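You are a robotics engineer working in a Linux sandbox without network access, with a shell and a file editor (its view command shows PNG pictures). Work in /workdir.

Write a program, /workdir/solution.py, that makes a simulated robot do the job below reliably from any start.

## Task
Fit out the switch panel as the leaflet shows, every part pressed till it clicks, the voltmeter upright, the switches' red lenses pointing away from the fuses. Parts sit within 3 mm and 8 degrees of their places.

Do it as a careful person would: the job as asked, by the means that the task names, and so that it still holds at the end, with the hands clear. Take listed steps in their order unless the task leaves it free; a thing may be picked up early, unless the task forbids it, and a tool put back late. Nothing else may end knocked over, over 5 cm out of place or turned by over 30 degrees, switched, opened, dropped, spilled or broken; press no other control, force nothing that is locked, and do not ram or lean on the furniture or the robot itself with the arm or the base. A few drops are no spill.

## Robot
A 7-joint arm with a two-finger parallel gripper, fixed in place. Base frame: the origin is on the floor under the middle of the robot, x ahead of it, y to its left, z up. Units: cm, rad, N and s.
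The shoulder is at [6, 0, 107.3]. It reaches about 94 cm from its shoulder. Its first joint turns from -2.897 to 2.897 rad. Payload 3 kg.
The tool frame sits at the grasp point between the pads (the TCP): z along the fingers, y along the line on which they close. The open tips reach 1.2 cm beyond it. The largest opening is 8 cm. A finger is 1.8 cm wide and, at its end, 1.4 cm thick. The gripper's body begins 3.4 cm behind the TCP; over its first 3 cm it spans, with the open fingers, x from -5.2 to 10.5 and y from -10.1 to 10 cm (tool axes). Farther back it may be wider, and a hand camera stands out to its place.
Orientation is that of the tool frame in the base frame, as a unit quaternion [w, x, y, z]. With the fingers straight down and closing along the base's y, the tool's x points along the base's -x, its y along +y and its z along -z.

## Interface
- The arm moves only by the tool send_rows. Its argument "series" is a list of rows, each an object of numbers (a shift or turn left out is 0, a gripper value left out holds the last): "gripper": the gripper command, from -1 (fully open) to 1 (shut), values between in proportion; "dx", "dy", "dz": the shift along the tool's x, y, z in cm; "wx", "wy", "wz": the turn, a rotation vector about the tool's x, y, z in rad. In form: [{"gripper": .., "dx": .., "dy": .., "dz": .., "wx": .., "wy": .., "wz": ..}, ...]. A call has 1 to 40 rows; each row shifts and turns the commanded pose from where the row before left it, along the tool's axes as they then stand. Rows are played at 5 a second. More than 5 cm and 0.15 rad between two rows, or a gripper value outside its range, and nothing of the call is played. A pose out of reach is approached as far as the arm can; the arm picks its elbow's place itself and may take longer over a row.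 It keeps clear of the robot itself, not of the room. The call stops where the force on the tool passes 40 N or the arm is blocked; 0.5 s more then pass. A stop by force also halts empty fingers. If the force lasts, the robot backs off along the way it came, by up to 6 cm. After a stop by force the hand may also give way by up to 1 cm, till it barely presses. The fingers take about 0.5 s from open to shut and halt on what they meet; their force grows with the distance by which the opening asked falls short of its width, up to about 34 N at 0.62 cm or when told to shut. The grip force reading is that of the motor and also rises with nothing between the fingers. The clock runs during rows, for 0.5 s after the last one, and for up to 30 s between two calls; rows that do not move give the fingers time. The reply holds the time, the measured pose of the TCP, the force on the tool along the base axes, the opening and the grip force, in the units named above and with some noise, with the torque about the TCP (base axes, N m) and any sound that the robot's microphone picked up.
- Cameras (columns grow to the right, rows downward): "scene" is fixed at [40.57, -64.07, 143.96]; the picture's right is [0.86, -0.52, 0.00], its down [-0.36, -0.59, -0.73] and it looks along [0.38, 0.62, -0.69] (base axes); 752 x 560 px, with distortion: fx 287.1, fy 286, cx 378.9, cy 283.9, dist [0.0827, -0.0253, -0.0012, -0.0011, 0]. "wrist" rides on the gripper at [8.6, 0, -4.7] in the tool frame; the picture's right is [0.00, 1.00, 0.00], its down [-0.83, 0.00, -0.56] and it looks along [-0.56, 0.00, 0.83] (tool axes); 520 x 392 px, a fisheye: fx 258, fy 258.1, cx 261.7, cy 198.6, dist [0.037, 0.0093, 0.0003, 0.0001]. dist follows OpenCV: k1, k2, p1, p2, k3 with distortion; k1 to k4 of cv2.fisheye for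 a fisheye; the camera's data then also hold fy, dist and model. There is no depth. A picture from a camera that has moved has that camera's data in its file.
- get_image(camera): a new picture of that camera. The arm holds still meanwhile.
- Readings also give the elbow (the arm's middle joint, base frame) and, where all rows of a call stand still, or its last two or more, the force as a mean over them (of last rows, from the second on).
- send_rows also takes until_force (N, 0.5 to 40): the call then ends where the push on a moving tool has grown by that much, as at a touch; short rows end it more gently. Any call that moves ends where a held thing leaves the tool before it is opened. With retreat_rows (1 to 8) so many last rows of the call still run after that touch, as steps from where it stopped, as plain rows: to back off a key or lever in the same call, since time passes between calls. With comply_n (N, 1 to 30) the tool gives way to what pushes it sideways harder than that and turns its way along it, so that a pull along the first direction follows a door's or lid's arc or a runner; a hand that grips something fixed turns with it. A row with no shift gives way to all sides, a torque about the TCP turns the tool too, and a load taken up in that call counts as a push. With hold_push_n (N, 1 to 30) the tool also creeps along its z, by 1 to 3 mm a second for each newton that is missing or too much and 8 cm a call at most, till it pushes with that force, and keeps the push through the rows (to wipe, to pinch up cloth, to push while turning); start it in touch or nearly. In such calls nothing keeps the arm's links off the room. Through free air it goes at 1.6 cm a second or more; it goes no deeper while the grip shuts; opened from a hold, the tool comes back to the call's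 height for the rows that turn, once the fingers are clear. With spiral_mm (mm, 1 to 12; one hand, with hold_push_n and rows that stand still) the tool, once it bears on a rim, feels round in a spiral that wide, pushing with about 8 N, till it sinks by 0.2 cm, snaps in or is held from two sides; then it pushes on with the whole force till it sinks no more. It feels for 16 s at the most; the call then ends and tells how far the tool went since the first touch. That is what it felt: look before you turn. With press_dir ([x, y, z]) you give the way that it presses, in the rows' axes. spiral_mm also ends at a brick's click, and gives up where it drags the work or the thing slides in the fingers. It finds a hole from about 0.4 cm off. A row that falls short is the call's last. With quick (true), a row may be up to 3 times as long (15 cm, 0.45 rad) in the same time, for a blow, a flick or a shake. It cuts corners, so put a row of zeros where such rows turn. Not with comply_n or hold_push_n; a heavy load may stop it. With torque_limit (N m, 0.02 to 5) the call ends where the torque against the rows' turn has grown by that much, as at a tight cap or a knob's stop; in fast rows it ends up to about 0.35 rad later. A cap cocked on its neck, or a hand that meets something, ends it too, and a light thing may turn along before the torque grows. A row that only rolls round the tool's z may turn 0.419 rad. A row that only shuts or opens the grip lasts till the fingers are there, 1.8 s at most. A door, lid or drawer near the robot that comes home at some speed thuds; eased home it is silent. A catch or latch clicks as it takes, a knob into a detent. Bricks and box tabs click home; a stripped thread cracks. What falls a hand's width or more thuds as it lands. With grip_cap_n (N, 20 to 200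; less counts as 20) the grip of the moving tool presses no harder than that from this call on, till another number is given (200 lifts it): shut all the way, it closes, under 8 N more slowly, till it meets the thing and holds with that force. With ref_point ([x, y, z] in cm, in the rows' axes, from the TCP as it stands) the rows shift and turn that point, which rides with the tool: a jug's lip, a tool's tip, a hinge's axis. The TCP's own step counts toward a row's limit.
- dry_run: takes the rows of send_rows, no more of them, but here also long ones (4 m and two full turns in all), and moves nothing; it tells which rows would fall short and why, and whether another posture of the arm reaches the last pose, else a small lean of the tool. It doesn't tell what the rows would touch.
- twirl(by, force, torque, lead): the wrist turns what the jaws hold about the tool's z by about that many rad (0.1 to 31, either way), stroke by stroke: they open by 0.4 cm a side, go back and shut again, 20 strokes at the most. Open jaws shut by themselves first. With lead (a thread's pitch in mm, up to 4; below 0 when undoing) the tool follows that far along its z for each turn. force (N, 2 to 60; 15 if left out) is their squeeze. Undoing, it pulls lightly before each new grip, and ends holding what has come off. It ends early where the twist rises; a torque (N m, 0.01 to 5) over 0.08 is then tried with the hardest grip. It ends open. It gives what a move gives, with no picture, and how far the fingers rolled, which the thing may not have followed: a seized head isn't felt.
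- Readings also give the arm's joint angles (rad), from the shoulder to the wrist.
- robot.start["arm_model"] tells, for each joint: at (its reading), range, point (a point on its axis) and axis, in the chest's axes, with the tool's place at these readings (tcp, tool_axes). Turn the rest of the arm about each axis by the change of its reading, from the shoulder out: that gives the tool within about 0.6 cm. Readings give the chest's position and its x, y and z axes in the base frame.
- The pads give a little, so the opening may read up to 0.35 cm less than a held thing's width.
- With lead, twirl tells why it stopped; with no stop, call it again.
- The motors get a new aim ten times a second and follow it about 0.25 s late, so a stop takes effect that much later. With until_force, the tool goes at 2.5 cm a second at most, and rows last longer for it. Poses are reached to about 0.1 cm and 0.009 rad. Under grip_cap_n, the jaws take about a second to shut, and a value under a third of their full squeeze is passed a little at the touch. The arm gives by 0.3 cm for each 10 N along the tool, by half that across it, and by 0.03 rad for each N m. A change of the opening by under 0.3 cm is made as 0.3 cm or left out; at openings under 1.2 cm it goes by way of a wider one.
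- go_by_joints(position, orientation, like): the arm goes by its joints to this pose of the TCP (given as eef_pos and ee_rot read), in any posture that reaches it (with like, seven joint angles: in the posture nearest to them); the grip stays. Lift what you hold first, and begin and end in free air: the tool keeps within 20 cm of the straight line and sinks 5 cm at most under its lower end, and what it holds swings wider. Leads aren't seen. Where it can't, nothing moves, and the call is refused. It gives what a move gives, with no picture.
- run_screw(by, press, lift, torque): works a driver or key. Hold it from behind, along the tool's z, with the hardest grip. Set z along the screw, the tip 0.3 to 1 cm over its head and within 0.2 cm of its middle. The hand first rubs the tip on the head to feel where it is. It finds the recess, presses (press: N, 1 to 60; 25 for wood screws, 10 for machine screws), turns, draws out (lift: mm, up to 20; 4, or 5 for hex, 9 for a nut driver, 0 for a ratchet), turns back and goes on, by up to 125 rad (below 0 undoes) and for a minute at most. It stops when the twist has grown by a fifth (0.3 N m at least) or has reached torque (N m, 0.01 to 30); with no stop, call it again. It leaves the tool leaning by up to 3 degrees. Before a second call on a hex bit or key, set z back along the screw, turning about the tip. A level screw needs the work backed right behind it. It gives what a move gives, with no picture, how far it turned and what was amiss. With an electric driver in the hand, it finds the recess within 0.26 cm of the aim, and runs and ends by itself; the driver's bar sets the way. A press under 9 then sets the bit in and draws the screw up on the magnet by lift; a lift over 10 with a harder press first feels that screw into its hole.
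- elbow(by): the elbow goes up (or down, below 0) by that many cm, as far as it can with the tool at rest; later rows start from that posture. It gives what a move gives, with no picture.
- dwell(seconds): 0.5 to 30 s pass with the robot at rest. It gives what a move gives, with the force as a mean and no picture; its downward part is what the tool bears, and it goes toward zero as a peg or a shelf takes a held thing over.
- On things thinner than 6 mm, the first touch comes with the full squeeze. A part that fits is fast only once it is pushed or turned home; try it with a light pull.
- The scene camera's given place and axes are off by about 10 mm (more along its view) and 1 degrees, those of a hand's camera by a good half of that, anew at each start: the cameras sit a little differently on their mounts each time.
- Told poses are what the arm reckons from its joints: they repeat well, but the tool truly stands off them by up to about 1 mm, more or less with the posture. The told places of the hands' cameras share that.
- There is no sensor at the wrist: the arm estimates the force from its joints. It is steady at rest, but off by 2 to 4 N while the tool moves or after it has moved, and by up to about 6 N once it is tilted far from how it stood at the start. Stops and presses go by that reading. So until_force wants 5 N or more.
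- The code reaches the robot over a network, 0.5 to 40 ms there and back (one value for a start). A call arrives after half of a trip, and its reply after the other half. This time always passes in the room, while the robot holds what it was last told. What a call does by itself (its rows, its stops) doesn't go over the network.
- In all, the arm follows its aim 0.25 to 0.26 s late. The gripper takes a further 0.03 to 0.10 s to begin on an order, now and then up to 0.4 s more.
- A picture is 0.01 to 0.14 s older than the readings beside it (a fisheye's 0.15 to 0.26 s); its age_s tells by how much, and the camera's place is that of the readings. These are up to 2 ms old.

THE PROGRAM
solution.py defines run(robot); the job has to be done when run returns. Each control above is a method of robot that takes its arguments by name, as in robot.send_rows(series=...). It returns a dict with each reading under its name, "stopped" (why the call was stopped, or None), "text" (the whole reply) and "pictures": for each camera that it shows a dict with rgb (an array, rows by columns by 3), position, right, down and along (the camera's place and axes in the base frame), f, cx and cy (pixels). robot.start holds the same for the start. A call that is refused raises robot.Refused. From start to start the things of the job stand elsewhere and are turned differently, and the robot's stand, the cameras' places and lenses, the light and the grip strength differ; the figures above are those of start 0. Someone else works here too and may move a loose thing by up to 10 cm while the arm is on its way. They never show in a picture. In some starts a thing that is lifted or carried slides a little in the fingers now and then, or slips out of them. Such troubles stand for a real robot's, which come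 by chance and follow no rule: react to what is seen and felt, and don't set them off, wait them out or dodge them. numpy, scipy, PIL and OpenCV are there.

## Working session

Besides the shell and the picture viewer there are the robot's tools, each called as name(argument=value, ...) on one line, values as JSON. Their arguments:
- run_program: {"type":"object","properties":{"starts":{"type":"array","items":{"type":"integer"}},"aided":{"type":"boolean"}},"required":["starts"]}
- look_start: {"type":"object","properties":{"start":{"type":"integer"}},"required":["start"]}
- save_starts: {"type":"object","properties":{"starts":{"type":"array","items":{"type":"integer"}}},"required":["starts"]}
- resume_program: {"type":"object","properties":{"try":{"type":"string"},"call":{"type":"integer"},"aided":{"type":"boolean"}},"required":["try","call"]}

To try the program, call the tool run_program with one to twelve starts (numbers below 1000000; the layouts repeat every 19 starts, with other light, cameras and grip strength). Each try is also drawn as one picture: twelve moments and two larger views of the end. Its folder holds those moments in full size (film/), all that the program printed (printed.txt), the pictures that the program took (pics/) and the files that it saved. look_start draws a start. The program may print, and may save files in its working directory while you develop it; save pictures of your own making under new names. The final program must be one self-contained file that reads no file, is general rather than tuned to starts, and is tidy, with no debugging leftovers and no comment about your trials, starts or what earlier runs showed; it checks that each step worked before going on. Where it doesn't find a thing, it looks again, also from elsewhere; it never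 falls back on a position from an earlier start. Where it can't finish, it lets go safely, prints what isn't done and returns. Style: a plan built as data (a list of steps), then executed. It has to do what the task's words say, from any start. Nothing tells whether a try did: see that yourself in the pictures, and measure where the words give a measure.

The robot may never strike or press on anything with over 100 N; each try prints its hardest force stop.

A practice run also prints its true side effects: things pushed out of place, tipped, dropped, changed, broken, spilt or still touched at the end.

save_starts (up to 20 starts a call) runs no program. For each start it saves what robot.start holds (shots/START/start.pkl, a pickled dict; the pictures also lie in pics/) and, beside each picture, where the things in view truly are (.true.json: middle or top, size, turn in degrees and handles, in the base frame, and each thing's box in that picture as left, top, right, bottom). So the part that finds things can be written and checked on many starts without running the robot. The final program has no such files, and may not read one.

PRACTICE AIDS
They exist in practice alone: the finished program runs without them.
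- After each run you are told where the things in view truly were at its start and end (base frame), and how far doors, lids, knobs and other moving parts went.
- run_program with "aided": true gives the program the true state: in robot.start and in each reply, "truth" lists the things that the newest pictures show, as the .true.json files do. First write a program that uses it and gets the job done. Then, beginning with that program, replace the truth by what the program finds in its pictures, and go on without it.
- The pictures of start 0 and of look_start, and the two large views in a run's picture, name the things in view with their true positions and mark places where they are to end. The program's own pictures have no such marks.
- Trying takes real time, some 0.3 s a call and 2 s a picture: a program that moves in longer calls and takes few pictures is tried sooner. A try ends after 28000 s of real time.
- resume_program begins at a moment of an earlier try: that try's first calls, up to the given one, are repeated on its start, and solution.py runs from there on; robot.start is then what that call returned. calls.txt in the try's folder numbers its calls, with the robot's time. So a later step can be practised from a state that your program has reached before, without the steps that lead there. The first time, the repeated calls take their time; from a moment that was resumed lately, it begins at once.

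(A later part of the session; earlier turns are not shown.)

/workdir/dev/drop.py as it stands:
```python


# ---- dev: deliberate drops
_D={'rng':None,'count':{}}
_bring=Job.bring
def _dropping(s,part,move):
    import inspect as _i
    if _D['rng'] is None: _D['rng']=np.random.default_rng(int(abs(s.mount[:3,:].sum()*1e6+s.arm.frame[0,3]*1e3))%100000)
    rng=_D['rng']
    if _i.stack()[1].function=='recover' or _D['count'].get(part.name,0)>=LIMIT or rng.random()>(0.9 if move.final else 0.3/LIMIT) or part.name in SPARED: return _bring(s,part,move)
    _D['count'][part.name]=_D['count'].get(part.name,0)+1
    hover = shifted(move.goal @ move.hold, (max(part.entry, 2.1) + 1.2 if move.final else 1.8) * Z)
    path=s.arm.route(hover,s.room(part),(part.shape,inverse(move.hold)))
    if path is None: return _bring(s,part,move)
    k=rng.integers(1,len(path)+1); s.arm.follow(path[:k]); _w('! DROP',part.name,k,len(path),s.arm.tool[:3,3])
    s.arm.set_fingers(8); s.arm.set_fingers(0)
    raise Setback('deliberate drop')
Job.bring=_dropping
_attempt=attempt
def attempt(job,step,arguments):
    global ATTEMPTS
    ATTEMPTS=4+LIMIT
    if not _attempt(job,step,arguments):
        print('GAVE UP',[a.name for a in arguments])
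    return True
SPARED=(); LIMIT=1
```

```bash
cd /workdir; cat src/g_job.py
```

```text
# ---------------------------------------------------------------- the job

CAMERA_TILT = 55.8 * DEG
CALIBRATION_VIEWS = ((90, 45, 19), (0, 62, 20), (90, 90, 19), (180, 62, 20))
SURVEY_PLACES = ((-21, 10), (-21, -11), (0, -11), (21, -11), (21, 10), (0, 11))
ANY_LEAFLET = prism([(8.5, 0), (23.5, 26.5), (40, 0)], -40, 32, "white", axis=0)
POKES = ((0, 0), (0.15, 0), (-0.15, 0), (0, 0.33), (0, -0.33), (0.3, 0), (-0.3, 0), (0.15, -0.33), (-0.15, -0.33),
         (0.15, 0.33), (-0.15, 0.33))
ATTEMPTS = 8


def over_panel(place):
    return abs(place[0]) < FASCIA[0] / 2 + 1.5 and abs(place[1]) < FASCIA[1] / 2 + 1.5


class Job:
    """What the robot knows of the bench, and the steps of the work."""

    def __init__(self, robot, parts):
        self.arm, self.parts = Arm(robot), parts
        self.mount = inverse(self.arm.measured) @ View(robot.start["pictures"]["wrist"]).told
        self.offset, self.leaflet = np.eye(4), None
        self.held = None

    # what is known

    def things(self, without=None):
        known = [(part.shape, part.pose) for part in self.parts if part.pose is not None and part is not without]
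        return PANEL + known + ([] if self.leaflet is None else [(LEAFLET, self.leaflet)])

    def room(self, without=None):
        solids = [moved(solid, at) for shape, at in self.things(without) if shape is not FACE for solid in shape.solids]
        return Room([*solids, FACE.solids[-1], *KEEP_OUT] + [ANY_LEAFLET] * (self.leaflet is None))

    # looking

    def picture(self):
        view = self.arm.picture("wrist")
        view.pose = inverse(self.arm.frame) @ view.told @ self.offset
        view.hand = [(finger_shape(round(self.arm.opening, 1)), self.arm.tool)]
        return view

    def look_at(self, target, distance, yaw, elevation, part=None):
        """A picture of a place from about this heading and elevation, with a free line of sight to the part."""
        room, others = self.room(), self.things(part)
        marks = carry(part.pose, part.shape.corners * 0.8 + part.shape.middle * 0.2) if part else np.array([target]) + 5 * Z
        options = []
        for turn, slope, back in itertools.product(np.arange(-180, 180, 20) * DEG, np.arange(45, 96, 10) * DEG, (0, 5, 10)):
            axes = tool_axes(yaw + turn, CAMERA_TILT - slope)
            tool = pose(target - axes @ (self.mount[:3, 3] + (distance + back) * self.mount[:3, 2]), axes)
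            eye = carry(tool, self.mount[:3, 3])
            hidden = (first_hit(others, eye, unit(marks - eye))[0] < norm(marks - eye) - 0.2).mean()
            options.append((abs(turn) + 1.5 * abs(slope - elevation) + back / 6 + 8 * hidden, tool))
        for _, tool in sorted(options, key=lambda option: option[0]):
            if (headroom(tool) > 4.5 and room.clearance(tool, WIDE_OPEN) > 1.2 and self.arm.spare(tool, room) > 0.15
                    and self.arm.travel(tool, room)):
                self.arm.set_fingers(WIDE_OPEN)
                return self.picture()
        raise Setback("there is no free place to look from")

    def look_over(self, x, y, yaw=90 * DEG):
        return self.look_at(np.array([x, y, 0.0]), 28, yaw, 75 * DEG)

    def search_in(self, views, part, rests, floors=(0.0,)):
        """Set the part's pose from the best sighting in these pictures; False where they don't show it."""
        known, foreign, found = self.room(part).shape, Shape(*KEEP_OUT), []

        def allowed(place):
            return abs(place[0]) < 44 and -22 < place[1] < 38 and known.gap(place[None]) > -0.1 and foreign.gap(place[None]) > 1

        for floor in floors:
            found += search(views, part, self.things(part), lambda place: allowed(place) and (floor == 0 or over_panel(place)),
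                            rests, floor)
        if found:
            part.pose = max(found, key=lambda seen: seen.merit).pose
        return bool(found)

    def spot(self, view, part):
        """The part as the picture shows it near its known place."""
        usual = part.rests[:part.usual]
        upward = [part.resting(rest)[2, :3] @ part.pose[2, :3] for rest in usual]
        return match(view, part, part.middle, 1.5, usual if max(upward) > 0.98 else part.rests, self.things(part),
                     max(part.lowest(part.pose), 0), [part.pose])

    def examine(self, part, view):
        """Update the part's pose from the picture, or from more of them where it is unclear; False where it is gone."""
        if part.clear and abs(part.pose[2, 0]) > 0.5:
            return True     # on its end it shows too little outline; the fingers will tell
        sightings, yaw = [self.spot(view, part)], attitude(self.arm.tool)[0]
        for turn in (0, 70 * DEG):
            if not sightings[-1].sharp and (sightings[-1].credible or sightings[-1].exposed < 0.75 or not turn):
                sightings.append(self.spot(self.look_at(part.middle, 16, yaw + turn, 75 * DEG, part), part))
        seen = max(sightings, key=lambda seen: (seen.credible, seen.merit))
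        if seen.credible:
            nearest = min(part.alike(seen.pose), key=lambda at: norm(turn_between(at, part.pose)))
            part.pose = nearest if norm(turn_between(nearest, part.pose)) < 0.5 else seen.pose
        return seen.credible

    def find(self, part, near=None):
        """Look for a part that isn't where it was thought to be: first near a place, then all over the bench."""
        places = [] if near is None else [(*near[:2], yaw) for yaw in (90, 30)]
        places += [(x, y, yaw) for yaw in (90, 140, 40) for x, y in ((0, 0), *SURVEY_PLACES)]
        for x, y, yaw in places:
            part.pose = None
            if self.search_in([self.look_over(x, y, yaw * DEG)], part, part.rests, (0.0, FASCIA_TOP)):
                views = [self.look_at(part.middle, 16, yaw * DEG, 65 * DEG, part)]
                views += [self.look_at(part.middle, 16, attitude(self.arm.tool)[0] + 100 * DEG, 65 * DEG, part)]
                seen = match_in_space(views, part, part.middle, self.things(part), max(part.lowest(part.pose), 0))
                trace("space", part, seen)
                if seen.credible and seen.edges > 0.45:
                    part.pose = seen.pose
                    return
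        part.pose = None
        raise Setback(f"the {part.name} is nowhere to be seen")

    # the steps

    def locate_panel(self):
        arm = self.arm
        arm.frame = np.eye(4)
        for swing in (0, 0.4, -0.8):
            arm.follow([pose(rotation=spin(2, swing)) @ arm.tool])
            score, frame = find_panel(arm.picture("scene"), (-30, -95), (100, 95), BENCH_HEIGHT, 0.7, np.arange(0, 360, 6) * DEG)
            if score > 0.38:
                break
        else:
            raise Setback("the panel is nowhere to be seen")
        arm.frame = frame
        score, frame = find_panel(self.look_at(FASCIA_TOP * Z, 28, 90 * DEG, 75 * DEG), (-22, -20), (22, 20), 0, 0.25,
                                  np.arange(-12, 13, 2) * DEG)
        if score < 0.45:
            raise Setback("the hand's camera doesn't show the panel")
        arm.frame = arm.frame @ frame

    def survey(self):
        views = [self.look_at(FASCIA_TOP * Z, distance, yaw * DEG, slope * DEG) for yaw, slope, distance in CALIBRATION_VIEWS]
        overviews = [self.look_over(x, y) for x, y in SURVEY_PLACES]
        frame, offset, share = calibrate(views, overviews, self.arm.frame)
        trace("frame", frame[:3, 3], share)
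        if share < 0.45:
            raise Setback("the pictures of the panel don't agree")
        self.arm.frame, self.offset = frame, offset
        self.leaflet = find_leaflet(overviews)
        for part in sorted(self.parts, key=lambda part: part.clear):
            self.search_in(overviews, part, part.rests[:part.usual])
        for part in self.parts:
            if part.pose is None:
                self.find(part)

    def fit(self, part):
        """Move the part on till it stands in its seat, and press it home."""
        for _ in range(8):
            if part.pose is None:
                self.find(part, self.arm.tool[:3, 3])
            if part.stands_in_seat and not part.jammed:
                return self.press_home(part)
            move = self.approach(part)
            if move.grip is None:
                self.slide(part, move)
            else:
                self.pick(part, move)
                self.bring(part, move)
                (self.insert if move.final else self.put_down)(part, move)
            if not move.sure:
                self.find(part, self.arm.tool[:3, 3])
        raise Setback(f"the {part.name} doesn't get any nearer to its seat")

    def inspect(self):
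        """Draw the hand back and see that the parts show in their seats, where others don't cover them."""
        doubtful = self.parts
        for yaw in (90, 40, 140):
            view = self.look_at(FASCIA_TOP * Z, 24, yaw * DEG, 75 * DEG)
            sightings = {part: refine(view, part, part.seat, self.things(part)) for part in doubtful}
            trace("inspect", *(f"{part.name} c{seen.colour:.2f} e{seen.edges:.2f};" for part, seen in sightings.items() if seen.exposed > 0.5))
            doubtful = [part for part, seen in sightings.items() if seen.exposed > 0.5 and not seen.credible]
            if not doubtful:
                return
        raise Setback(f"the {doubtful[0].name} doesn't show in its seat")

    # moving a part

    def approach(self, part):
        """Plan the next move and hover over the part, till a last look finds it where the plan has it."""
        arm, stumped = self.arm, False
        for _ in range(10):
            planner = Planner(arm, self.room(part), part)
            move = planner.next_move()
            if move is None:
                if stumped:
                    break
                stumped, arm.out_of_reach = True, []
                self.find(part, part.middle)
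                continue
            grasp = part.pose @ move.hold
            hover = planner.hover(grasp, part.pose)
            if not arm.travel(hover, self.room()):
                arm.out_of_reach.append(grasp)
                continue
            arm.set_fingers(WIDE_OPEN)
            if not self.examine(part, self.picture()):
                self.find(part, part.middle)
                continue
            now = part.pose @ move.hold
            if (norm(turn_between(grasp, now)) < 0.2 and norm((now - grasp)[:3, 3]) < 1 and planner.ease(now, move.opening) > 0
                    and arm.travel(shifted(now, (hover - grasp)[:3, 3]), self.room(), within=1.0)):
                arm.set_fingers(move.opening)
                load = part.shape, inverse(move.hold)
                if arm.can_go_on(now) and (move.grip is None or arm.route(move.goal @ move.hold, planner.room, load)):
                    return move
        raise Setback(f"there is no way to take the {part.name}")

    def slide(self, part, move):
        arm, start = self.arm, part.pose @ move.hold
        if arm.descend(shifted(start, 1.5 * Z), 0.2) and arm.lower(start[2, 3] - 0.5) and arm.tool[2, 3] < start[2, 3] + 0.6:
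            arm.push(6)
            arm.shift((move.goal - part.pose)[:3, 3], pace=0.5)
        arm.shift(4.5 * Z, pace=1.5)

    def pick(self, part, move):
        """Take the part; where the fingertips have to skim the floor, they first feel for its true height."""
        arm, clicks, grasp, bias = self.arm, self.arm.clicks, part.pose @ move.hold, 0.0
        above = shifted(grasp, (part.highest(part.pose) + 0.4 - headroom(grasp)) * Z)
        skim = carry(grasp, finger_shape(0).corners)[:, 2].min() - part.lowest(part.pose)
        if not arm.descend(above, 0.12) or skim > 0.2 and not arm.descend(grasp, 0.12):
            part.pose = None
            raise Setback(f"the fingers met something over the {part.name}")
        if skim <= 0.2:
            if arm.lower(grasp[2, 3] - skim - 0.6, pace=0.2):
                bias = arm.tool[2, 3] - grasp[2, 3] + skim
            trace("skim", skim, bias)
            if bias > 0.38:
                part.pose = None
                raise Setback(f"the fingers met something beside the {part.name}")
            arm.settle(shifted(grasp, bias * Z), 0.08)
        arm.set_fingers(0)
        width = arm.opening
        if arm.clicks > clicks and norm((part.pose - part.seat)[:3, 3]) < 1.5:
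            arm.set_fingers(move.opening)
            part.pose, part.jammed = part.seat, False
            raise Setback(f"the {part.name} clicked under the fingers; a pull would lift the fascia")
        if not max(0.25, move.grip.width - (2 if move.grip.rough else 0.35)) < width < move.grip.width + 0.35:
            arm.set_fingers(move.opening)
            part.pose = None
            raise Setback(f"the fingers closed to {width:.1f} cm on the {part.name}")
        if part.clear and not move.grip.rough and abs(width + 0.05 - move.grip.width) > 0.12:
            arm.set_fingers(move.opening)
            part.pose = part.rolled(math.pi / 2 if abs(part.pose[2, 1]) < 0.5 else -math.asin(round(part.pose[2, 1])))
            raise Setback(f"the {part.name} lies on another side")
        move.hold = inverse(part.pose) @ shifted(arm.tool, -bias * Z)
        move.hold[:3, 3] -= move.grip.across * (move.grip.across @ (move.hold[:3, 3] - move.grip.centre))
        self.held, part.jammed = (part, move), False

    def bring(self, part, move):
        """Carry the part to over its goal."""
        hover = shifted(move.goal @ move.hold, (max(part.entry, 2.1) + 1.2 if move.final else 1.8) * Z)
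        if self.arm.opening > 0.25 and not self.arm.travel(hover, self.room(part), (part.shape, inverse(move.hold))):
            raise Setback(f"there is no way to carry the {part.name}")
        if self.arm.opening < 0.25:
            raise Setback(f"the {part.name} slipped out")

    def check_hold(self, part, move):
        """Correct the hold where a picture shows that the part sits otherwise between the pads."""
        view, tool = self.picture(), self.arm.tool
        hold, share = find_hold(view, part, tool, move.hold, self.things(part))
        trace("hold", part, tool @ inverse(move.hold), tool @ inverse(hold), share, np.r_[(hold - move.hold)[:3, 3], turn_between(move.hold, hold)[1] / DEG])
        slid = norm((hold - move.hold)[:3, 3]) > 0.25 or norm(turn_between(hold, move.hold)) > 5 * DEG
        if slid and share > 0.6 and not part.clear:
            move.hold = hold

    def put_down(self, part, move):
        if self.arm.lower(0 if move.goal is None else (move.goal @ move.hold)[2, 3] - 0.5):
            self.arm.shift(0.15 * Z)
        self.release(move)
        part.pose = move.goal

    def release(self, move):
        self.arm.ease_off()
        self.arm.set_fingers(max(self.arm.opening, move.grip.width) + PLAY)
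        self.held = None
        self.arm.shift(4.5 * Z, pace=1.5)

    def insert(self, part, move):
        """Feel the held part into its seat and push it in as far as the fingers allow."""
        clicks = self.arm.clicks
        if not self.arm.can_go_on(shifted(move.goal @ move.hold, -0.7 * Z)):
            raise Setback(f"the arm doesn't reach down to the seat of the {part.name}")
        if not (self.poke_in if part.short else self.spiral_in)(part, move):
            raise Setback(f"the {part.name} doesn't enter its seat")
        self.release(move)
        part.pose, part.clicked = part.seat, self.arm.clicks > clicks

    def spiral_in(self, part, move):
        """Find the opening with a spiral and push the part home; False where it stays on the rim."""
        arm, clicks = self.arm, self.arm.clicks
        came_near = False
        for ahead in np.array([0, 0.14, -0.14, 0.28, -0.28]) * part.shape.radius:
            self.check_hold(part, move)
            seated = move.goal @ move.hold
            if arm.descend(shifted(seated, ahead * np.cross(seated[:3, 1], Z) + (part.entry + 0.5) * Z), 0.12):
                came_near = True
                arm.feel_in(10)
                trace("felt", ahead, arm.tool[2, 3] - seated[2, 3], (arm.tool - seated)[:2, 3], arm.clicks - clicks)
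                if arm.clicks == clicks and arm.tool[2, 3] < seated[2, 3] + 0.3 + 0.7 * (part.entry - 0.8):
                    arm.push(30)
                trace("pushed", arm.tool[2, 3] - seated[2, 3], arm.clicks - clicks)
                if arm.clicks > clicks or arm.tool[2, 3] < seated[2, 3] + 0.2 * part.entry:
                    return True
            arm.shift((seated[2, 3] + max(part.entry, 2.1) + 1.2 - arm.tool[2, 3]) * Z, pace=0.5)
        if part.clear and not came_near:
            # Its closed side has met the fuses: it is upside down.
            grasp, part.pose = part.pose @ move.hold, part.rolled(math.pi)
            move.hold = inverse(part.pose) @ grasp
        return False

    def poke_in(self, part, move):
        """Find the slot with straight pushes, as rubbing would swing the part between the pads; False where none sinks in."""
        arm, clicks = self.arm, self.arm.clicks
        self.check_hold(part, move)
        on_rim = move.goal @ flat_pose(0, 0, part.entry - part.short) @ move.hold
        for aside, ahead in POKES:
            above = shifted(on_rim, aside * on_rim[:3, 1] + ahead * np.cross(on_rim[:3, 1], Z) + 0.6 * Z)
            if not arm.descend(above, 0.06) or not arm.lower(on_rim[2, 3] - 0.8, pace=0.12):
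                break
            touch = arm.tool[:3, 3]
            arm.push(13)
            trace("poke", aside, ahead, touch - on_rim[:3, 3], arm.tool[:3, 3] - touch, arm.force)
            if norm((arm.tool[:3, 3] - touch)[:2]) > 0.25:
                break
            if arm.clicks > clicks or arm.tool[2, 3] < touch[2] - 0.11:
                arm.push(17 * (arm.clicks == clicks))
                trace("poked", arm.tool[:3, 3] - touch, arm.force)
                return True
            arm.shift((above[2, 3] - arm.tool[2, 3] + 0.2) * Z, pace=0.3)
        arm.shift(1.5 * Z, pace=0.3)
        return False

    def press_home(self, part):
        """Press a part that stands in its seat till it clicks: with the fingertips, or in the grip if it would topple."""
        if part.clicked:
            return
        arm, room, clicks = self.arm, self.room(part), self.arm.clicks
        opening, yaw, height = part.press
        tools = [part.seat @ pose((height + FINGERTIP) * Z, tool_axes(yaw + turn)) for turn in (0, math.pi)]
        tools.sort(key=lambda tool: 0.05 * norm(turn_between(arm.tool, tool)) - min(arm.spare(tool, room), 0.3))
        tool = next((tool for tool in tools if arm.travel(shifted(tool, (part.entry + 2) * Z), self.room(), within=0.12)), None)
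        if tool is None:
            raise Setback(f"there is no way to press the {part.name}")
        arm.set_fingers(opening)
        standing = arm.lower(tool[2, 3] + (part.short or -0.5), pace=0.25)
        if part.short:
            arm.set_fingers(0)
            standing = not standing and 0.25 < arm.opening < 0.8
        trace("touch", standing, (arm.tool - tool)[:3, 3], arm.opening)
        if standing:
            arm.push(33)
        trace("pressed", (arm.tool - tool)[:3, 3], arm.clicks - clicks)
        part.clicked = arm.clicks > clicks or standing and not part.short and abs(arm.tool[2, 3] - tool[2, 3]) < 0.25
        arm.ease_off()
        arm.set_fingers(opening)
        arm.shift(4 * Z, pace=1.5)
        part.pose, part.jammed = (part.seat, False) if part.clicked else (None, True)
        if not part.clicked:
            raise Setback(f"the {part.name} doesn't click")

    def recover(self):
        """After a setback: set down what the hand holds, where it came from if that can be, and lift the hand clear."""
        if self.held:
            part, move = self.held
            move.goal, move.final = part.pose, False
            try:
                self.bring(part, move)
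            except (Setback, self.arm.robot.Refused):
                move.goal = None
            if self.arm.opening > 0.25:
                self.put_down(part, move)
            self.held, part.pose = None, move.goal
        self.arm.shift(3 * Z)


def attempt(job, step, arguments):
    """Try a step till it works; False where it never does."""
    for _ in range(ATTEMPTS):
        try:
            step(job, *arguments)
            return True
        except (Setback, job.arm.robot.Refused) as setback:
            print(f"Setback: {setback}.")
            job.recover()
    return False


def run(robot):
    parts = [charger(), voltmeter(), rocker("white", 2), rocker("green", 1), rocker("yellow", 0),
             fuse("blue", 2), fuse("red", 1), fuse("orange", 0), dust_cap(), cover()]
    plan = [("find the panel", Job.locate_panel), ("find the parts", Job.survey),
            *((f"fit the {part.name}", Job.fit, part) for part in parts), ("inspect the panel", Job.inspect)]
    job = Job(robot, parts)
    for number, (_, step, *arguments) in enumerate(plan):
        if not attempt(job, step, arguments):
            print("Not done:", ", ".join(name for name, *_ in plan[number:]))
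            return
    print("The panel is fitted out.")
```

```bash
cd /workdir; cat src/e_arm.py; ls runs | tail -5; cat dev/resume.py; cat dev/tr.sh
```

```text
# ---------------------------------------------------------------- the arm

SHOULDER = np.array([6.0, 0.0, 107.3])
UPPER_ARM, FOREARM, WRIST = np.array([(8.25, 0, 31.6), (-8.25, 0, 38.4), (-8.8, 0, 20.7)])
JOINT_LOW = np.array([-2.86, -1.72, -2.86, 0.55, -2.86, -0.57, -3.64])
JOINT_HIGH = np.array([2.86, 1.72, 2.86, 3.03, 2.86, 3.12, 2.07])
LINK_RADIUS = 7.0
HUB = (0.0, -5.0, 15.0)
RISES = (0, 1.5, 3, 4.5, 6, 8, 10, 13, 17)


class Setback(Exception):
    """Something didn't go as planned; a fresh look and another try may mend it."""


@dataclass
class Posture:
    joints: np.ndarray
    spare: float
    links: np.ndarray


def winding(joints):
    """How far the wrist is wound about the tool's axis."""
    return joints[..., 6] + joints[..., 4] * np.cos(joints[..., 5])


def posture_for(tool):
    """The posture, elbow up and wrist not turned over, that reaches a tool pose of the base frame with most to spare, or None."""
    roll = np.linspace(JOINT_LOW[6], JOINT_HIGH[6], 160)
    last = tool[:3, :3] @ spin(2, -roll)
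    wrist = tool[:3, 3] - SHOULDER - last @ WRIST
    upper, fore = norm(UPPER_ARM), norm(FOREARM)
    with np.errstate(invalid="ignore"):
        bend = np.arccos((norm(wrist) ** 2 - upper ** 2 - fore ** 2) / (2 * upper * fore))
        bend += math.asin(UPPER_ARM[0] / upper) - math.asin(FOREARM[0] / fore)
        from_elbow = UPPER_ARM @ spin(1, bend) + FOREARM
        from_hand = np.einsum("nji,nj->ni", last, wrist)
        pitch = np.arccos(from_elbow[:, 2] / norm(from_hand[:, ::2])) * [[1], [-1]]
        pitch = wrap(pitch - np.arctan2(from_hand[:, 0], from_hand[:, 2]) - 1.3) + 1.3
        from_wrist = np.einsum("snij,nj->sni", spin(1, pitch), from_hand)
        twist = wrap(np.arctan2(from_elbow[:, 1], from_elbow[:, 0]) - np.arctan2(from_wrist[..., 1], from_wrist[..., 0]))
        first = last @ spin(1, -pitch) @ spin(2, -twist) @ spin(1, -bend)
        way = np.where(first[..., 2, 0] < 0, 1, -1)
        joints = np.stack(np.broadcast_arrays(
            np.arctan2(way * first[..., 1, 2], way * first[..., 0, 2]), way * np.arccos(first[..., 2, 2]),
            np.arctan2(way * first[..., 2, 1], -way * first[..., 2, 0]), bend, twist, pitch, roll), -1)
        elbow = first @ UPPER_ARM
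        out_of_line = unit(elbow - (elbow * unit(wrist)).sum(-1, keepdims=True) * unit(wrist))
        sway = np.arccos((out_of_line * unit(Z - unit(wrist)[:, 2:] * unit(wrist))).sum(-1).clip(-1, 1))
        spare = np.minimum(joints - JOINT_LOW, JOINT_HIGH - joints).min(-1)
        spare = np.minimum(spare, np.minimum(winding(joints) - JOINT_LOW[6], JOINT_HIGH[6] - winding(joints)) + 0.3)
        usable = (spare > 0) & (sway < 0.7) & (abs(twist) < 1.75)
        merit = np.where(usable, np.minimum(spare, 0.5) - 0.4 * sway - 0.03 * abs(twist), -9)
    best = np.unravel_index(merit.argmax(), merit.shape)
    if merit[best] == -9:
        return None
    links = SHOULDER + np.linspace(elbow[best], wrist[best[1]], 5)
    return Posture(joints[best], spare[best] - 0.4 * sway[best], links)


class Room:
    """What the hand has to keep clear of."""

    def __init__(self, solids):
        self.shape = Shape(*solids, spacing=0.7)
        self.points = np.r_[self.shape.points, self.shape.corners]

    def gap_to(self, shape, at):
        near = self.points[norm(self.points - carry(at, shape.middle)) < shape.radius + 2]
        gap = self.shape.gap(carry(at, np.r_[shape.points, shape.corners])).min()
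        return min(gap, shape.gap(carry(inverse(at), near)).min()) if len(near) else gap

    def clearance(self, tool, opening):
        """The hand's distance from everything; its body counts as nearer than it is."""
        return min(self.gap_to(finger_shape(round(opening, 1)), tool), self.gap_to(HAND_BODY, tool) - 0.3)


def headroom(tool, floor=0.0):
    """How far the hand can sink till its fingers meet a floor or its body nears the bench."""
    return min(carry(tool, finger_shape(0).corners)[:, 2].min() - floor, carry(tool, HAND_BODY.corners)[:, 2].min() - 0.25)


def row(shift, turn):
    return dict(zip(("dx", "dy", "dz", "wx", "wy", "wz"), np.r_[shift, turn].tolist()))


def between(*marks):
    """Tool poses in small steps along marks of x, y, z, yaw, lean and roll."""
    marks = np.array(marks)
    counts = np.maximum(norm(np.diff(marks[:, :3], axis=0)) / 3.9, norm(np.diff(marks[:, 3:], axis=0)) / 0.125)
    steps = (np.linspace(a, b, math.ceil(count - 0.1), endpoint=False) for a, b, count in zip(marks, marks[1:], counts))
    return [pose(step[:3], tool_axes(*step[3:])) for step in itertools.chain(*steps, marks[-1:])]


def crossings(start, goal, turn, free):
    """Paths from over one pose to over another that turn by this much and are free all along: direct ones first."""
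    def lowest_free(way):
        return next((path for path in (between(*way(rise * np.eye(6)[2])) for rise in RISES) if all(map(free, path))), None)

    first, last = (np.r_[end[:3, 3], attitude(end)] for end in (start, goal))
    last[3] = first[3] + turn
    level = [np.r_[end[:2], max(first[2], last[2]), end[3:]] for end in (first, last)]
    upright = [end * (1, 1, 1, 1, 0, 0) for end in level]
    if abs(turn) < 1 or norm(first[4:]) + norm(last[4:]) < 0.5:
        yield lowest_free(lambda rise: level + rise)
    yield lowest_free(lambda rise: [level[0], *upright, level[1]] + rise)
    hubs = [np.r_[HUB, end[3], 0, 0] for end in (first, last)]
    out, back = (lowest_free(lambda rise: (end + rise, hub)) for end, hub in zip((first, last), hubs))
    yield out and back and out + between(*hubs)[1:-1] + back[::-1]


class Arm:
    """The robot, moved and read in the bench frame."""

    def __init__(self, robot):
        self.robot = robot
        self.frame, self.clicks, self.out_of_reach = np.eye(4), 0, []
        self.read(robot.start)

    def read(self, reply):
        w, x, y, z = reply["ee_rot"]
        self.measured = pose(reply["eef_pos"], Rotation.from_quat((x, y, z, w)).as_matrix())
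        self.opening, self.joints = reply["width"], np.array(reply["joint angles"])
        self.force = np.array(reply["contact_force"]) @ self.frame[:3, :3]
        self.stopped = reply["stopped"]
        self.clicks += any(sound in str(reply.get("heard")) for sound in ("snap", "click"))

    @property
    def tool(self):
        return inverse(self.frame) @ self.measured

    def spare(self, tool, room):
        """How far the joints stay from their limits at a pose; negative where the arm can't take it."""
        posture = posture_for(self.frame @ tool)
        if posture is None or any(norm((tool - other)[:3, 3]) < 7 and norm(turn_between(tool, other)) < 0.12
                                  for other in self.out_of_reach):
            return -1.0
        links = carry(inverse(self.frame), posture.links)
        return posture.spare if min(links[:, 2].min(), room.shape.gap(links).min()) > LINK_RADIUS else -1.0

    def follow(self, poses, pace=4.0, rest=0, **limits):
        """Go through the poses in straight lines; False where the robot stopped on the way."""
        rows, here = [], self.tool
        for there in poses:
            shift, turn = there[:3, 3] - here[:3, 3], turn_between(here, there)
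            count = math.ceil(max(norm(shift) / pace, norm(turn) / 0.14) - 1e-6)
            for done in range(count):
                axes = here[:3, :3] @ Rotation.from_rotvec(turn * done / count).as_matrix()
                rows.append(row(shift @ axes / count, turn / count))
            here = there
        rows += [{"dz": 0.0}] * rest
        for first in range(0, len(rows), 40):
            self.read(self.robot.send_rows(series=rows[first:first + 40], **limits))
            if self.stopped:
                return False
        return True

    def shift(self, by, **how):
        return self.follow([shifted(self.tool, by)], **how)

    def error(self, goal):
        """The distance to a pose, a turn counting as at 6 cm from the tool's centre."""
        return max(norm(goal[:3, 3] - self.tool[:3, 3]), 6 * norm(turn_between(self.tool, goal)))

    def settle(self, goal, within):
        for _ in range(4):
            if self.error(goal) < within or not self.follow([goal]):
                break
        if self.error(goal) > within + 0.3:
            if not self.stopped:
                self.out_of_reach.append(goal)
            raise Setback("the arm fell short of its goal")

    def reaches(self, path):
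        """Whether the arm, from its present posture, can follow these poses."""
        marks = [self.tool, *path[:-2:3], *path[-2:]]
        rows = [row((b - a)[:3, 3] @ a[:3, :3], turn_between(a, b)) for a, b in zip(marks, marks[1:])]
        return not self.robot.dry_run(series=rows).get("would fall short")

    def can_go_on(self, goal):
        """Whether the arm can go straight on to a pose; one that it can't is left out of later plans."""
        reached = self.reaches([goal])
        if not reached:
            self.out_of_reach.append(goal)
        return reached

    def route(self, goal, room, load=None):
        """Poses up, across and down to the goal that keep the hand and its load (shape, pose in the hand) clear."""
        def free(tool):
            gaps = [room.clearance(tool, self.opening), headroom(tool)]
            if load:
                shape, at = load[0], tool @ load[1]
                gaps += [room.gap_to(shape, at) + 0.3, carry(at, shape.corners)[:, 2].min() + 0.3]
            return min(gaps) > 1.0

        here, posture = self.tool, posture_for(self.frame @ goal)
        bearings = [heading((self.frame @ end)[:3, 3] - SHOULDER) for end in (here, goal)]
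        likely = wrap(bearings[1] - bearings[0]) - (winding(posture.joints) - winding(self.joints) if posture else 0)
        turn = likely + wrap(attitude(goal)[0] - attitude(here)[0] - likely)
        for by in (turn, turn - math.copysign(2 * math.pi, turn)):
            for path in crossings(here, goal, by, free):
                if path and self.reaches([*path, goal]):
                    return [*path, goal]
        self.out_of_reach.append(goal)
        return None

    def travel(self, goal, room, load=None, within=0.3):
        """Go to a pose; False, without having moved, where no way leads there."""
        path = self.route(goal, room, load)
        if path is None:
            return False
        if not self.follow(path):
            raise Setback(f"the arm was stopped on its way ({self.stopped})")
        self.settle(goal, within)
        return True

    def lower(self, height, pace=0.3):
        """Sink to a height or till the hand bears on something; True where it does."""
        for attempt in range(5):
            before = self.tool[2, 3]
            if self.shift((height - before) * Z, pace=pace, until_force=6):
                return False
            if attempt and before - self.tool[2, 3] < 0.12:
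                break
        return True

    def descend(self, goal, within):
        """Come straight down to a pose, ready to stop at a touch; False where something is in the way."""
        self.settle(shifted(goal, (self.tool[2, 3] - goal[2, 3]) * Z), 0.3)
        if self.lower(goal[2, 3], pace=0.5) and self.tool[2, 3] > goal[2, 3] + 0.2:
            return False
        self.settle(goal, within)
        return True

    def feel_in(self, force):
        """Sink, and let what the hand holds feel for its opening in a small spiral."""
        self.read(self.robot.send_rows(series=[{"dz": 0.0}] * 3, hold_push_n=force, spiral_mm=6,
                                       press_dir=(-self.tool[2, :3]).tolist()))

    def push(self, force):
        """Press down step by step, till something clicks or with this force; a leaning hand would give way backward."""
        clicks, down = self.clicks, self.tool[:3, 2] * (0.25, 0.25, 0) - Z
        for _ in range(14):
            if self.clicks > clicks or self.force[2] > force:
                break
            self.shift(np.clip((force + 1 - self.force[2]) / 25, 0.1, 0.3) * down, pace=0.4, rest=2)

    def ease_off(self):
        """Take the push off without pulling at what is held."""
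        for _ in range(3):
            if self.force[2] > 5:
                self.shift((self.force[2] - 2) / 30 * Z, pace=0.4, rest=2)

    def set_fingers(self, opening):
        if abs(opening - self.opening) > 0.1:
            self.read(self.robot.send_rows(series=[{"gripper": float(np.clip(1 - opening / 4, -1, 1))}] * 3))

    def picture(self, camera):
        self.follow([], rest=2)
        return View(self.robot.get_image(camera=camera)["pictures"][camera])
050_start6614
050_start7735
050_start8856
050_start9977
051_start6614
# usage: resume.py RUN 'first part' [drop seed]  -> solution.py that goes on from that part; prints the call to resume at
import sys,glob,pickle,re,subprocess
d=glob.glob('/workdir/runs/%s*'%sys.argv[1])[0]; first=sys.argv[2]; call=0
for line in open(d+'/trace.txt'):
    if line.startswith('> approach '+first): break
    m=re.match(r'   (\d+) ',line)
    if m: call=int(m.group(1))
log=pickle.load(open(d+'/log.pkl','rb')); e=[x for x in log if x['call']<=call][-1]
code=''.join(open(f).read() for f in sorted(glob.glob('/workdir/src/[a-z]_*.py')))
code+='''

def _restore(job):
    job.arm.frame,job.offset,job.leaflet=np.array(%r),np.array(%r),np.array(%r)
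    poses=%r; names=[p.name for p in job.parts]
    for k,p in enumerate(job.parts):
        p.clicked=k<names.index(%r); p.pose=p.seat if p.clicked else np.array(poses[p.name])
Job.locate_panel=_restore
Job.survey=lambda job:None
'''%(e['frame'].tolist(),e['offset'].tolist(),e['leaflet'].tolist(),{k:v.tolist() for k,v in e['poses'].items()},first)
code+=open('/workdir/dev/trace.py').read()
if len(sys.argv)>3: code+=open('/workdir/dev/drop.py').read()+"\n_D['rng']=np.random.default_rng(%s)\n"%sys.argv[3]+''.join(x+'\n' for x in sys.argv[4:])
code+='''
_run2=run
class _R2:
    def __init__(s,r): s.r=r; s.start={**r.dwell(seconds=0.5),"pictures":r.get_image(camera="wrist")["pictures"]}
    def __getattr__(s,n): return getattr(s.r,n)
def run(robot): _run2(_R2(robot))
'''
open('/workdir/solution.py','w').write(code); subprocess.run('cd /workdir; python -c "import solution"',shell=True); print(d.split('/')[-1],call)
# usage: tr.sh RUN 'from-pattern' N [all]
f=$(ls -d /workdir/runs/$1*|head -1)/trace.txt
if [ -n "$4" ]; then awk -v p="$2" '$0~p{f=1} f' $f | head -$3 | cut -c1-165
else awk -v p="$2" '$0~p{f=1} f' $f | grep -v '^   [0-9]' | grep -v '^> \(pick\|bring\|put_\|press\|insert\)' | awk '/^# (spot|search|hold)/{printf "%s",$0; next} {print}' | sed 's/  */ /g' | head -$3 | cut -c1-175; fi
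```

```bash
cd /workdir; cat dev/build.sh; ls runs/051*; grep -n -i "force\|stop" runs/051*/trace.txt | head -20; grep -n "skim" runs/051*/trace.txt; cat runs/051*/printed.txt | head
```

```text
cd /workdir; cat src/[a-z]_*.py dev/trace.py > solution.py; python -c "import solution"
calls.txt
film
film.png
log.pkl
pics
printed.txt
solution.py
trace.txt
80:   65 t90 r3 [-6.48 -2.31  5.79] F[ 1.4 -2.1  3. ] w3.54  stopped in row 3: it sank and bears again, or is held from two sides; 
108:   88 t122 r8 [-24.02  -7.94   2.39] F[0.5 1.4 0.4] w2.91  stopped in row 8: the force on the tool changed by as much as was aske
109:   89 t123 r2 [-24.03  -7.93   2.39] F[0.9 1.6 0.3] w2.91  stopped in row 2: the force on the tool changed by as much as was aske
136:   112 t152 r3 [-6.53  2.78  5.88] F[1.9 0.  1.7] w4.78  stopped in row 3: it sank and bears again, or is held from two sides; 
160:   132 t184 r18 [ 20.04 -16.36   1.46] F[1.1 1.7 1.7] w5.76  stopped in row 17: the force on the tool changed by as much as was ask
161:   133 t185 r3 [ 20.03 -16.39   1.44] F[0.3 1.7 1.4] w5.76  stopped in row 3: the force on the tool changed by as much as was aske
169:   139 t200 r8 [ 26.39 -13.91   2.8 ] F[2.5 0.9 0.2] w4.33  stopped in row 8: the force on the tool changed by as much as was aske
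170:   140 t201 r2 [ 26.37 -13.94   2.8 ] F[2.  0.4 0.3] w4.33  stopped in row 2: the force on the tool changed by as much as was aske
197:   163 t234 r3 [7.24 2.54 5.86] F[ 0.8 -2.4  2.6] w4.27  stopped in row 3: it sank and bears again, or is held from two sides; 
221:   183 t260 r18 [ -2.19 -17.76   1.2 ] F[ 1.6 -1.2 -1. ] w5.07  stopped in row 18: the force on the tool changed by as much as was ask
222:   184 t261 r4 [ -2.19 -17.75   1.18] F[ 1.9 -1.4  0. ] w5.07  stopped in row 3: the force on the tool changed by as much as was aske
229:   189 t269 r8 [ 26.15 -13.93   1.26] F[ 1.  -0.2  1. ] w3.76  stopped in row 8: the force on the tool changed by as much as was aske
230:   190 t270 r2 [ 26.16 -13.92   1.24] F[ 0.9 -0.1  1.2] w3.76  stopped in row 2: the force on the tool changed by as much as was aske
246:   205 t289 r18 [ 25.57 -14.05   1.49] F[ 1.4 -0.7  0.9] w5.70  stopped in row 17: the force on the tool changed by as much as was ask
247:   206 t290 r4 [ 25.55 -14.03   1.49] F[ 1.1 -0.4  1. ] w5.70  stopped in row 3: the force on the tool changed by as much as was aske
254:   211 t298 r8 [ 26.22 -13.99   2.62] F[1.4 0.7 0.6] w4.33  stopped in row 8: the force on the tool changed by as much as was aske
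255:   212 t300 r2 [ 26.23 -13.99   2.62] F[1.6 0.6 0.5] w4.33  stopped in row 2: the force on the tool changed by as much as was aske
283:   236 t335 r3 [3.23 2.55 5.78] F[ 1.5 -1.9  1.5] w4.32  stopped in row 3: it sank and bears again, or is held from two sides; 
308:   257 t364 r18 [22.72  0.38  1.42] F[ 2.5 -0.3  0.4] w5.70  stopped in row 18: the force on the tool changed by as much as was ask
309:   258 t366 r3 [22.73  0.41  1.42] F[ 2.6 -0.2  0.4] w5.70  stopped in row 3: the force on the tool changed by as much as was aske
162:# skim 0.13 -0.04
223:# skim 0.13 -0.02
248:# skim 0.13 0.01
310:# skim 0.13 -0.07
370:# skim 0.13 -0.05
395:# skim 0.13 -0.04
440:# skim 0.13 -0.03
465:# skim 0.13 -0.04
557:# skim 0.13 -0.07
583:# skim 0.13 -0.02
The panel is fitted out.
unfitted [] calls 564 cpu 60
```

```bash
cd /workdir; for d in runs/050_*; do echo $d; grep -n -i "40 N\|passed\|force stop\|stopped" $d/calls.txt | grep -v -i "until\|touch" | head -3; done; head -30 runs/050_start2130/calls.txt
```

```text
runs/050_start1007
runs/050_start11098
runs/050_start2130
runs/050_start3251
runs/050_start4372
runs/050_start5493
runs/050_start6614
runs/050_start7735
runs/050_start8856
runs/050_start9977
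1 1.0 s send_rows
2 1.0 s get_image
3 3.4 s dry_run
4 5.9 s send_rows
5 6.8 s send_rows
6 6.8 s get_image
7 7.4 s dry_run
8 9.6 s send_rows
9 10.6 s send_rows
10 10.6 s get_image
11 10.8 s dry_run
12 14.1 s send_rows
13 15.0 s send_rows
14 15.0 s get_image
15 15.2 s dry_run
16 18.5 s send_rows
17 19.4 s send_rows
18 19.4 s get_image
19 19.6 s dry_run
20 23.1 s send_rows
21 24.0 s send_rows
22 24.0 s get_image
23 24.1 s dry_run
24 27.4 s send_rows
25 28.4 s send_rows
26 28.4 s get_image
27 28.5 s dry_run
28 30.2 s send_rows
29 31.1 s send_rows
30 31.1 s get_image
```

```bash
cd /workdir; grep -h "stopped" runs/04[0-9]*/trace.txt runs/051*/trace.txt | sed 's/.*stopped in row [0-9]*: //' | cut -c1-60 | sort | uniq -c | sort -rn | head; grep -n -B3 -A3 "rose\|above\|exceed\|passed" runs/051*/trace.txt | head -40 | cut -c1-200
```

```text
   1345 the force on the tool changed by as much as was aske
    131 the force on the tool changed by as much as was ask
    121 it sank and bears again, or is held from two sides; 
      8 the held thing left the tool; the commanded pose is now the 
      6 the held thing left the tool; the commanded pose is 
      5 the force on the tool passed its limit at 40 N (the 
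      2 the held thing left the tool; the commanded pose is
      2 the force on the tool passed its limit at 40 N (the
      1 the force on the tool passed its limit at 54 N (the readings
      1 the force on the tool passed its limit at 54 N (the
```

```bash
cd /workdir; grep -B2 -A3 "passed its limit" runs/04[0-9]*/trace.txt runs/051*/trace.txt | cut -c1-190 | sed 's#runs/##; s#/trace.txt##' | head -70
```

```text
041_start4-> pick red fuse
041_start4-   1243 t1923 r8 [ 10.38 -10.89   2.18] F[ 1.4 -0.1  0.5] w3.20  
041_start4:   1244 t1925 r8 [ 10.35 -10.88   1.22] F[ 0.   0.1 -0.8] w3.20  stopped in row 7: the force on the tool passed its limit at 40 N (the 
041_start4-   1245 t1926 r4 [ 10.35 -10.88   1.22] F[-0.1 -0.4 -0.8] w3.20  stopped in row 3: the force on the tool changed by as much as was aske
041_start4-# skim 0.13 0.02
041_start4-   1246 t1927 r1 [ 10.34 -10.88   1.32] F[-0.3 -0.7 -0.9] w3.20  
--
048_start18-   957 t1525 r27 [-23.81  -2.58   3.95] F[-0.1 -1.6 16. ] w4.33  
048_start18-   958 t1526 r1 [-23.77  -2.59   3.93] F[ 0.2  3.2 30.5] w4.33  
048_start18:   959 t1527 r1 [-23.71  -2.43   3.97] F[ 0.3 -0.3  3. ] w4.33  stopped in row 1: the force on the tool passed its limit at 42 N (the 
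048_start18-! Setback: the arm fell short of its goal.
048_start18-> recover
048_start18-> bring white switch
--
048_start18-> pick yellow switch
048_start18-   1101 t1734 r4 [  6.29 -14.26   4.27] F[-1.1  0.6 -0.1] w5.77  
048_start18:   1102 t1738 r18 [  6.32 -14.25   1.36] F[-1.6 -0.1 -0.4] w5.77  stopped in row 17: the force on the tool passed its limit at 40 N (the
048_start18-   1103 t1739 r4 [  6.32 -14.24   1.36] F[-1.  -1.1  1.8] w5.77  stopped in row 4: the force on the tool changed by as much as was aske
048_start18-# skim 0.13 0.02
048_start18-   1104 t1740 r1 [  6.32 -14.36   1.46] F[-0.6  0.3 -0.3] w5.77  
--
048_start18-> approach fuse cover
048_start18-# plan fuse cover stage w2.72 o4.12 rough False merit 3.4 pick [ -0. -50.  -0.] place [-180.   40.    0.] at [26. -9.  0.] hold [0.   0.   2.65]
048_start18:   2277 t3712 r28 [27.8  -8.75 13.27] F[-0.4  0.1  5.9] w3.35  stopped in row 28: the force on the tool passed its limit at 54 N (the
048_start18:! Setback: the arm was stopped on its way (stopped in row 28: the force on the tool passed its limit at 54 N (the readings are from after the stop); the commanded 
048_start18-> recover
048_start18-   2278 t3713 r1 [27.74 -8.77 16.03] F[-0.2  1.1  0.3] w3.35  
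048_start18-> approach fuse cover
048_start18-# plan fuse cover stage w2.72 o4.12 rough False merit 3.4 pick [ -0. -50.  -0.] place [-180.   40.    0.] at [26. -9.  0.] hold [0.   0.   2.65]
048_start18:   2280 t3715 r3 [27.35 -8.99 13.24] F[0.6 0.9 2.6] w3.35  stopped in row 3: the force on the tool passed its limit at 40 N (the 
048_start18:! Setback: the arm was stopped on its way (stopped in row 3: the force on the tool passed its limit at 40 N (the readings are from after the stop); the commanded p
048_start18-> recover
048_start18-   2281 t3716 r1 [27.32 -9.   16.16] F[ 0.   0.1 -0.3] w3.35  
048_start18-! GAVE UP ['fuse cover']
--
049_start10-> pick green switch
049_start10-   360 t490 r4 [ 23.5  -14.81   4.35] F[-0.4  1.8  3.3] w5.77  
049_start10:   361 t494 r18 [ 23.42 -14.78   1.51] F[0.6 1.4 4.5] w5.74  stopped in row 16: the force on the tool passed its limit at 40 N (the
049_start10-   362 t495 r4 [ 23.4  -14.8    1.51] F[0.1 0.8 3.4] w5.77  stopped in row 3: the force on the tool changed by as much as was aske
049_start10-# skim 0.13 0.03
049_start10-   363 t496 r1 [ 23.44 -14.81   1.62] F[0.6 1.  3.3] w5.77  
--
049_start14-> pick red fuse
049_start14-   603 t823 r8 [-10.41 -19.02   2.14] F[ 0.5  1.1 -0.3] w3.22  
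049_start14:   604 t825 r8 [-10.4  -19.02   1.25] F[-0.7  2.1 -1.4] w3.22  stopped in row 6: the force on the tool passed its limit at 40 N (the 
049_start14-   605 t826 r4 [-10.4  -19.02   1.22] F[-0.8  2.4 -1. ] w3.22  stopped in row 3: the force on the tool changed by as much as was aske
049_start14-# skim 0.13 0.02
049_start14-   606 t826 r1 [-10.41 -19.03   1.34] F[-0.5  2.3 -2.2] w3.22  
--
049_start17-   541 t750 r1 [  5.44 -11.47   1.52] F[-0.8  0.4  0.1] w3.30  
049_start17-   542 t750 r1 [  5.53 -11.44   1.51] F[-0.8  0.6 -0.3] w3.30  
049_start17:   543 t751 r3 [  5.53 -11.48   1.64] F[-0.2 -1.5  3.5] w1.12  stopped in row 1: the force on the tool passed its limit at 40 N (the 
049_start17-   545 t753 r3 [  8.56 -11.91   3.23] F[0.1 1.  0.2] w1.13  
049_start17-! DROP blue fuse 3 13 [  8.56 -11.91   3.23]
049_start17-   546 t755 r3 [  8.52 -11.9    3.24] F[ 0.1  0.8 -0.2] w8.00  
--
049_start17-> pick blue fuse
049_start17-   571 t782 r8 [  6.61 -12.44   2.21] F[0.7 1.  1. ] w3.35  
049_start17:   572 t784 r9 [  6.61 -12.46   1.27] F[0.7 0.3 0.3] w3.35  stopped in row 7: the force on the tool passed its limit at 40 N (the 
049_start17-   573 t785 r4 [  6.61 -12.45   1.26] F[0.6 0.1 0.2] w3.35  stopped in row 3: the force on the tool changed by as much as was aske
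049_start17-# skim 0.13 0.06
049_start17-   574 t786 r1 [  6.61 -12.46   1.36] F[ 0.5  0.4 -0.1] w3.35  
```

```bash
cd /workdir; sed -i 's/arm.lower(grasp\[2, 3\] - skim - 0.6, pace=0.2)/arm.lower(grasp[2, 3] - skim - 0.6, pace=0.12)/' src/g_job.py; grep -n "skim - 0.6" src/g_job.py; sh dev/build.sh; ls; ls shots | head -30; ls runs/051*/pics | head -20
```

```text
230:            if arm.lower(grasp[2, 3] - skim - 0.6, pace=0.12):
dev
pics
runs
shots
solution.py
src
start0
0
1
10
11
12
13
14
15
16
17
18
2
3
4
5
6
7
8
9
000_scene.json
000_scene.png
000_wrist.json
000_wrist.png
002_scene.json
002_scene.png
007_wrist.json
007_wrist.png
011_wrist.json
011_wrist.png
016_wrist.json
016_wrist.png
021_wrist.json
021_wrist.png
025_wrist.json
025_wrist.png
030_wrist.json
030_wrist.png
034_wrist.json
034_wrist.png
```

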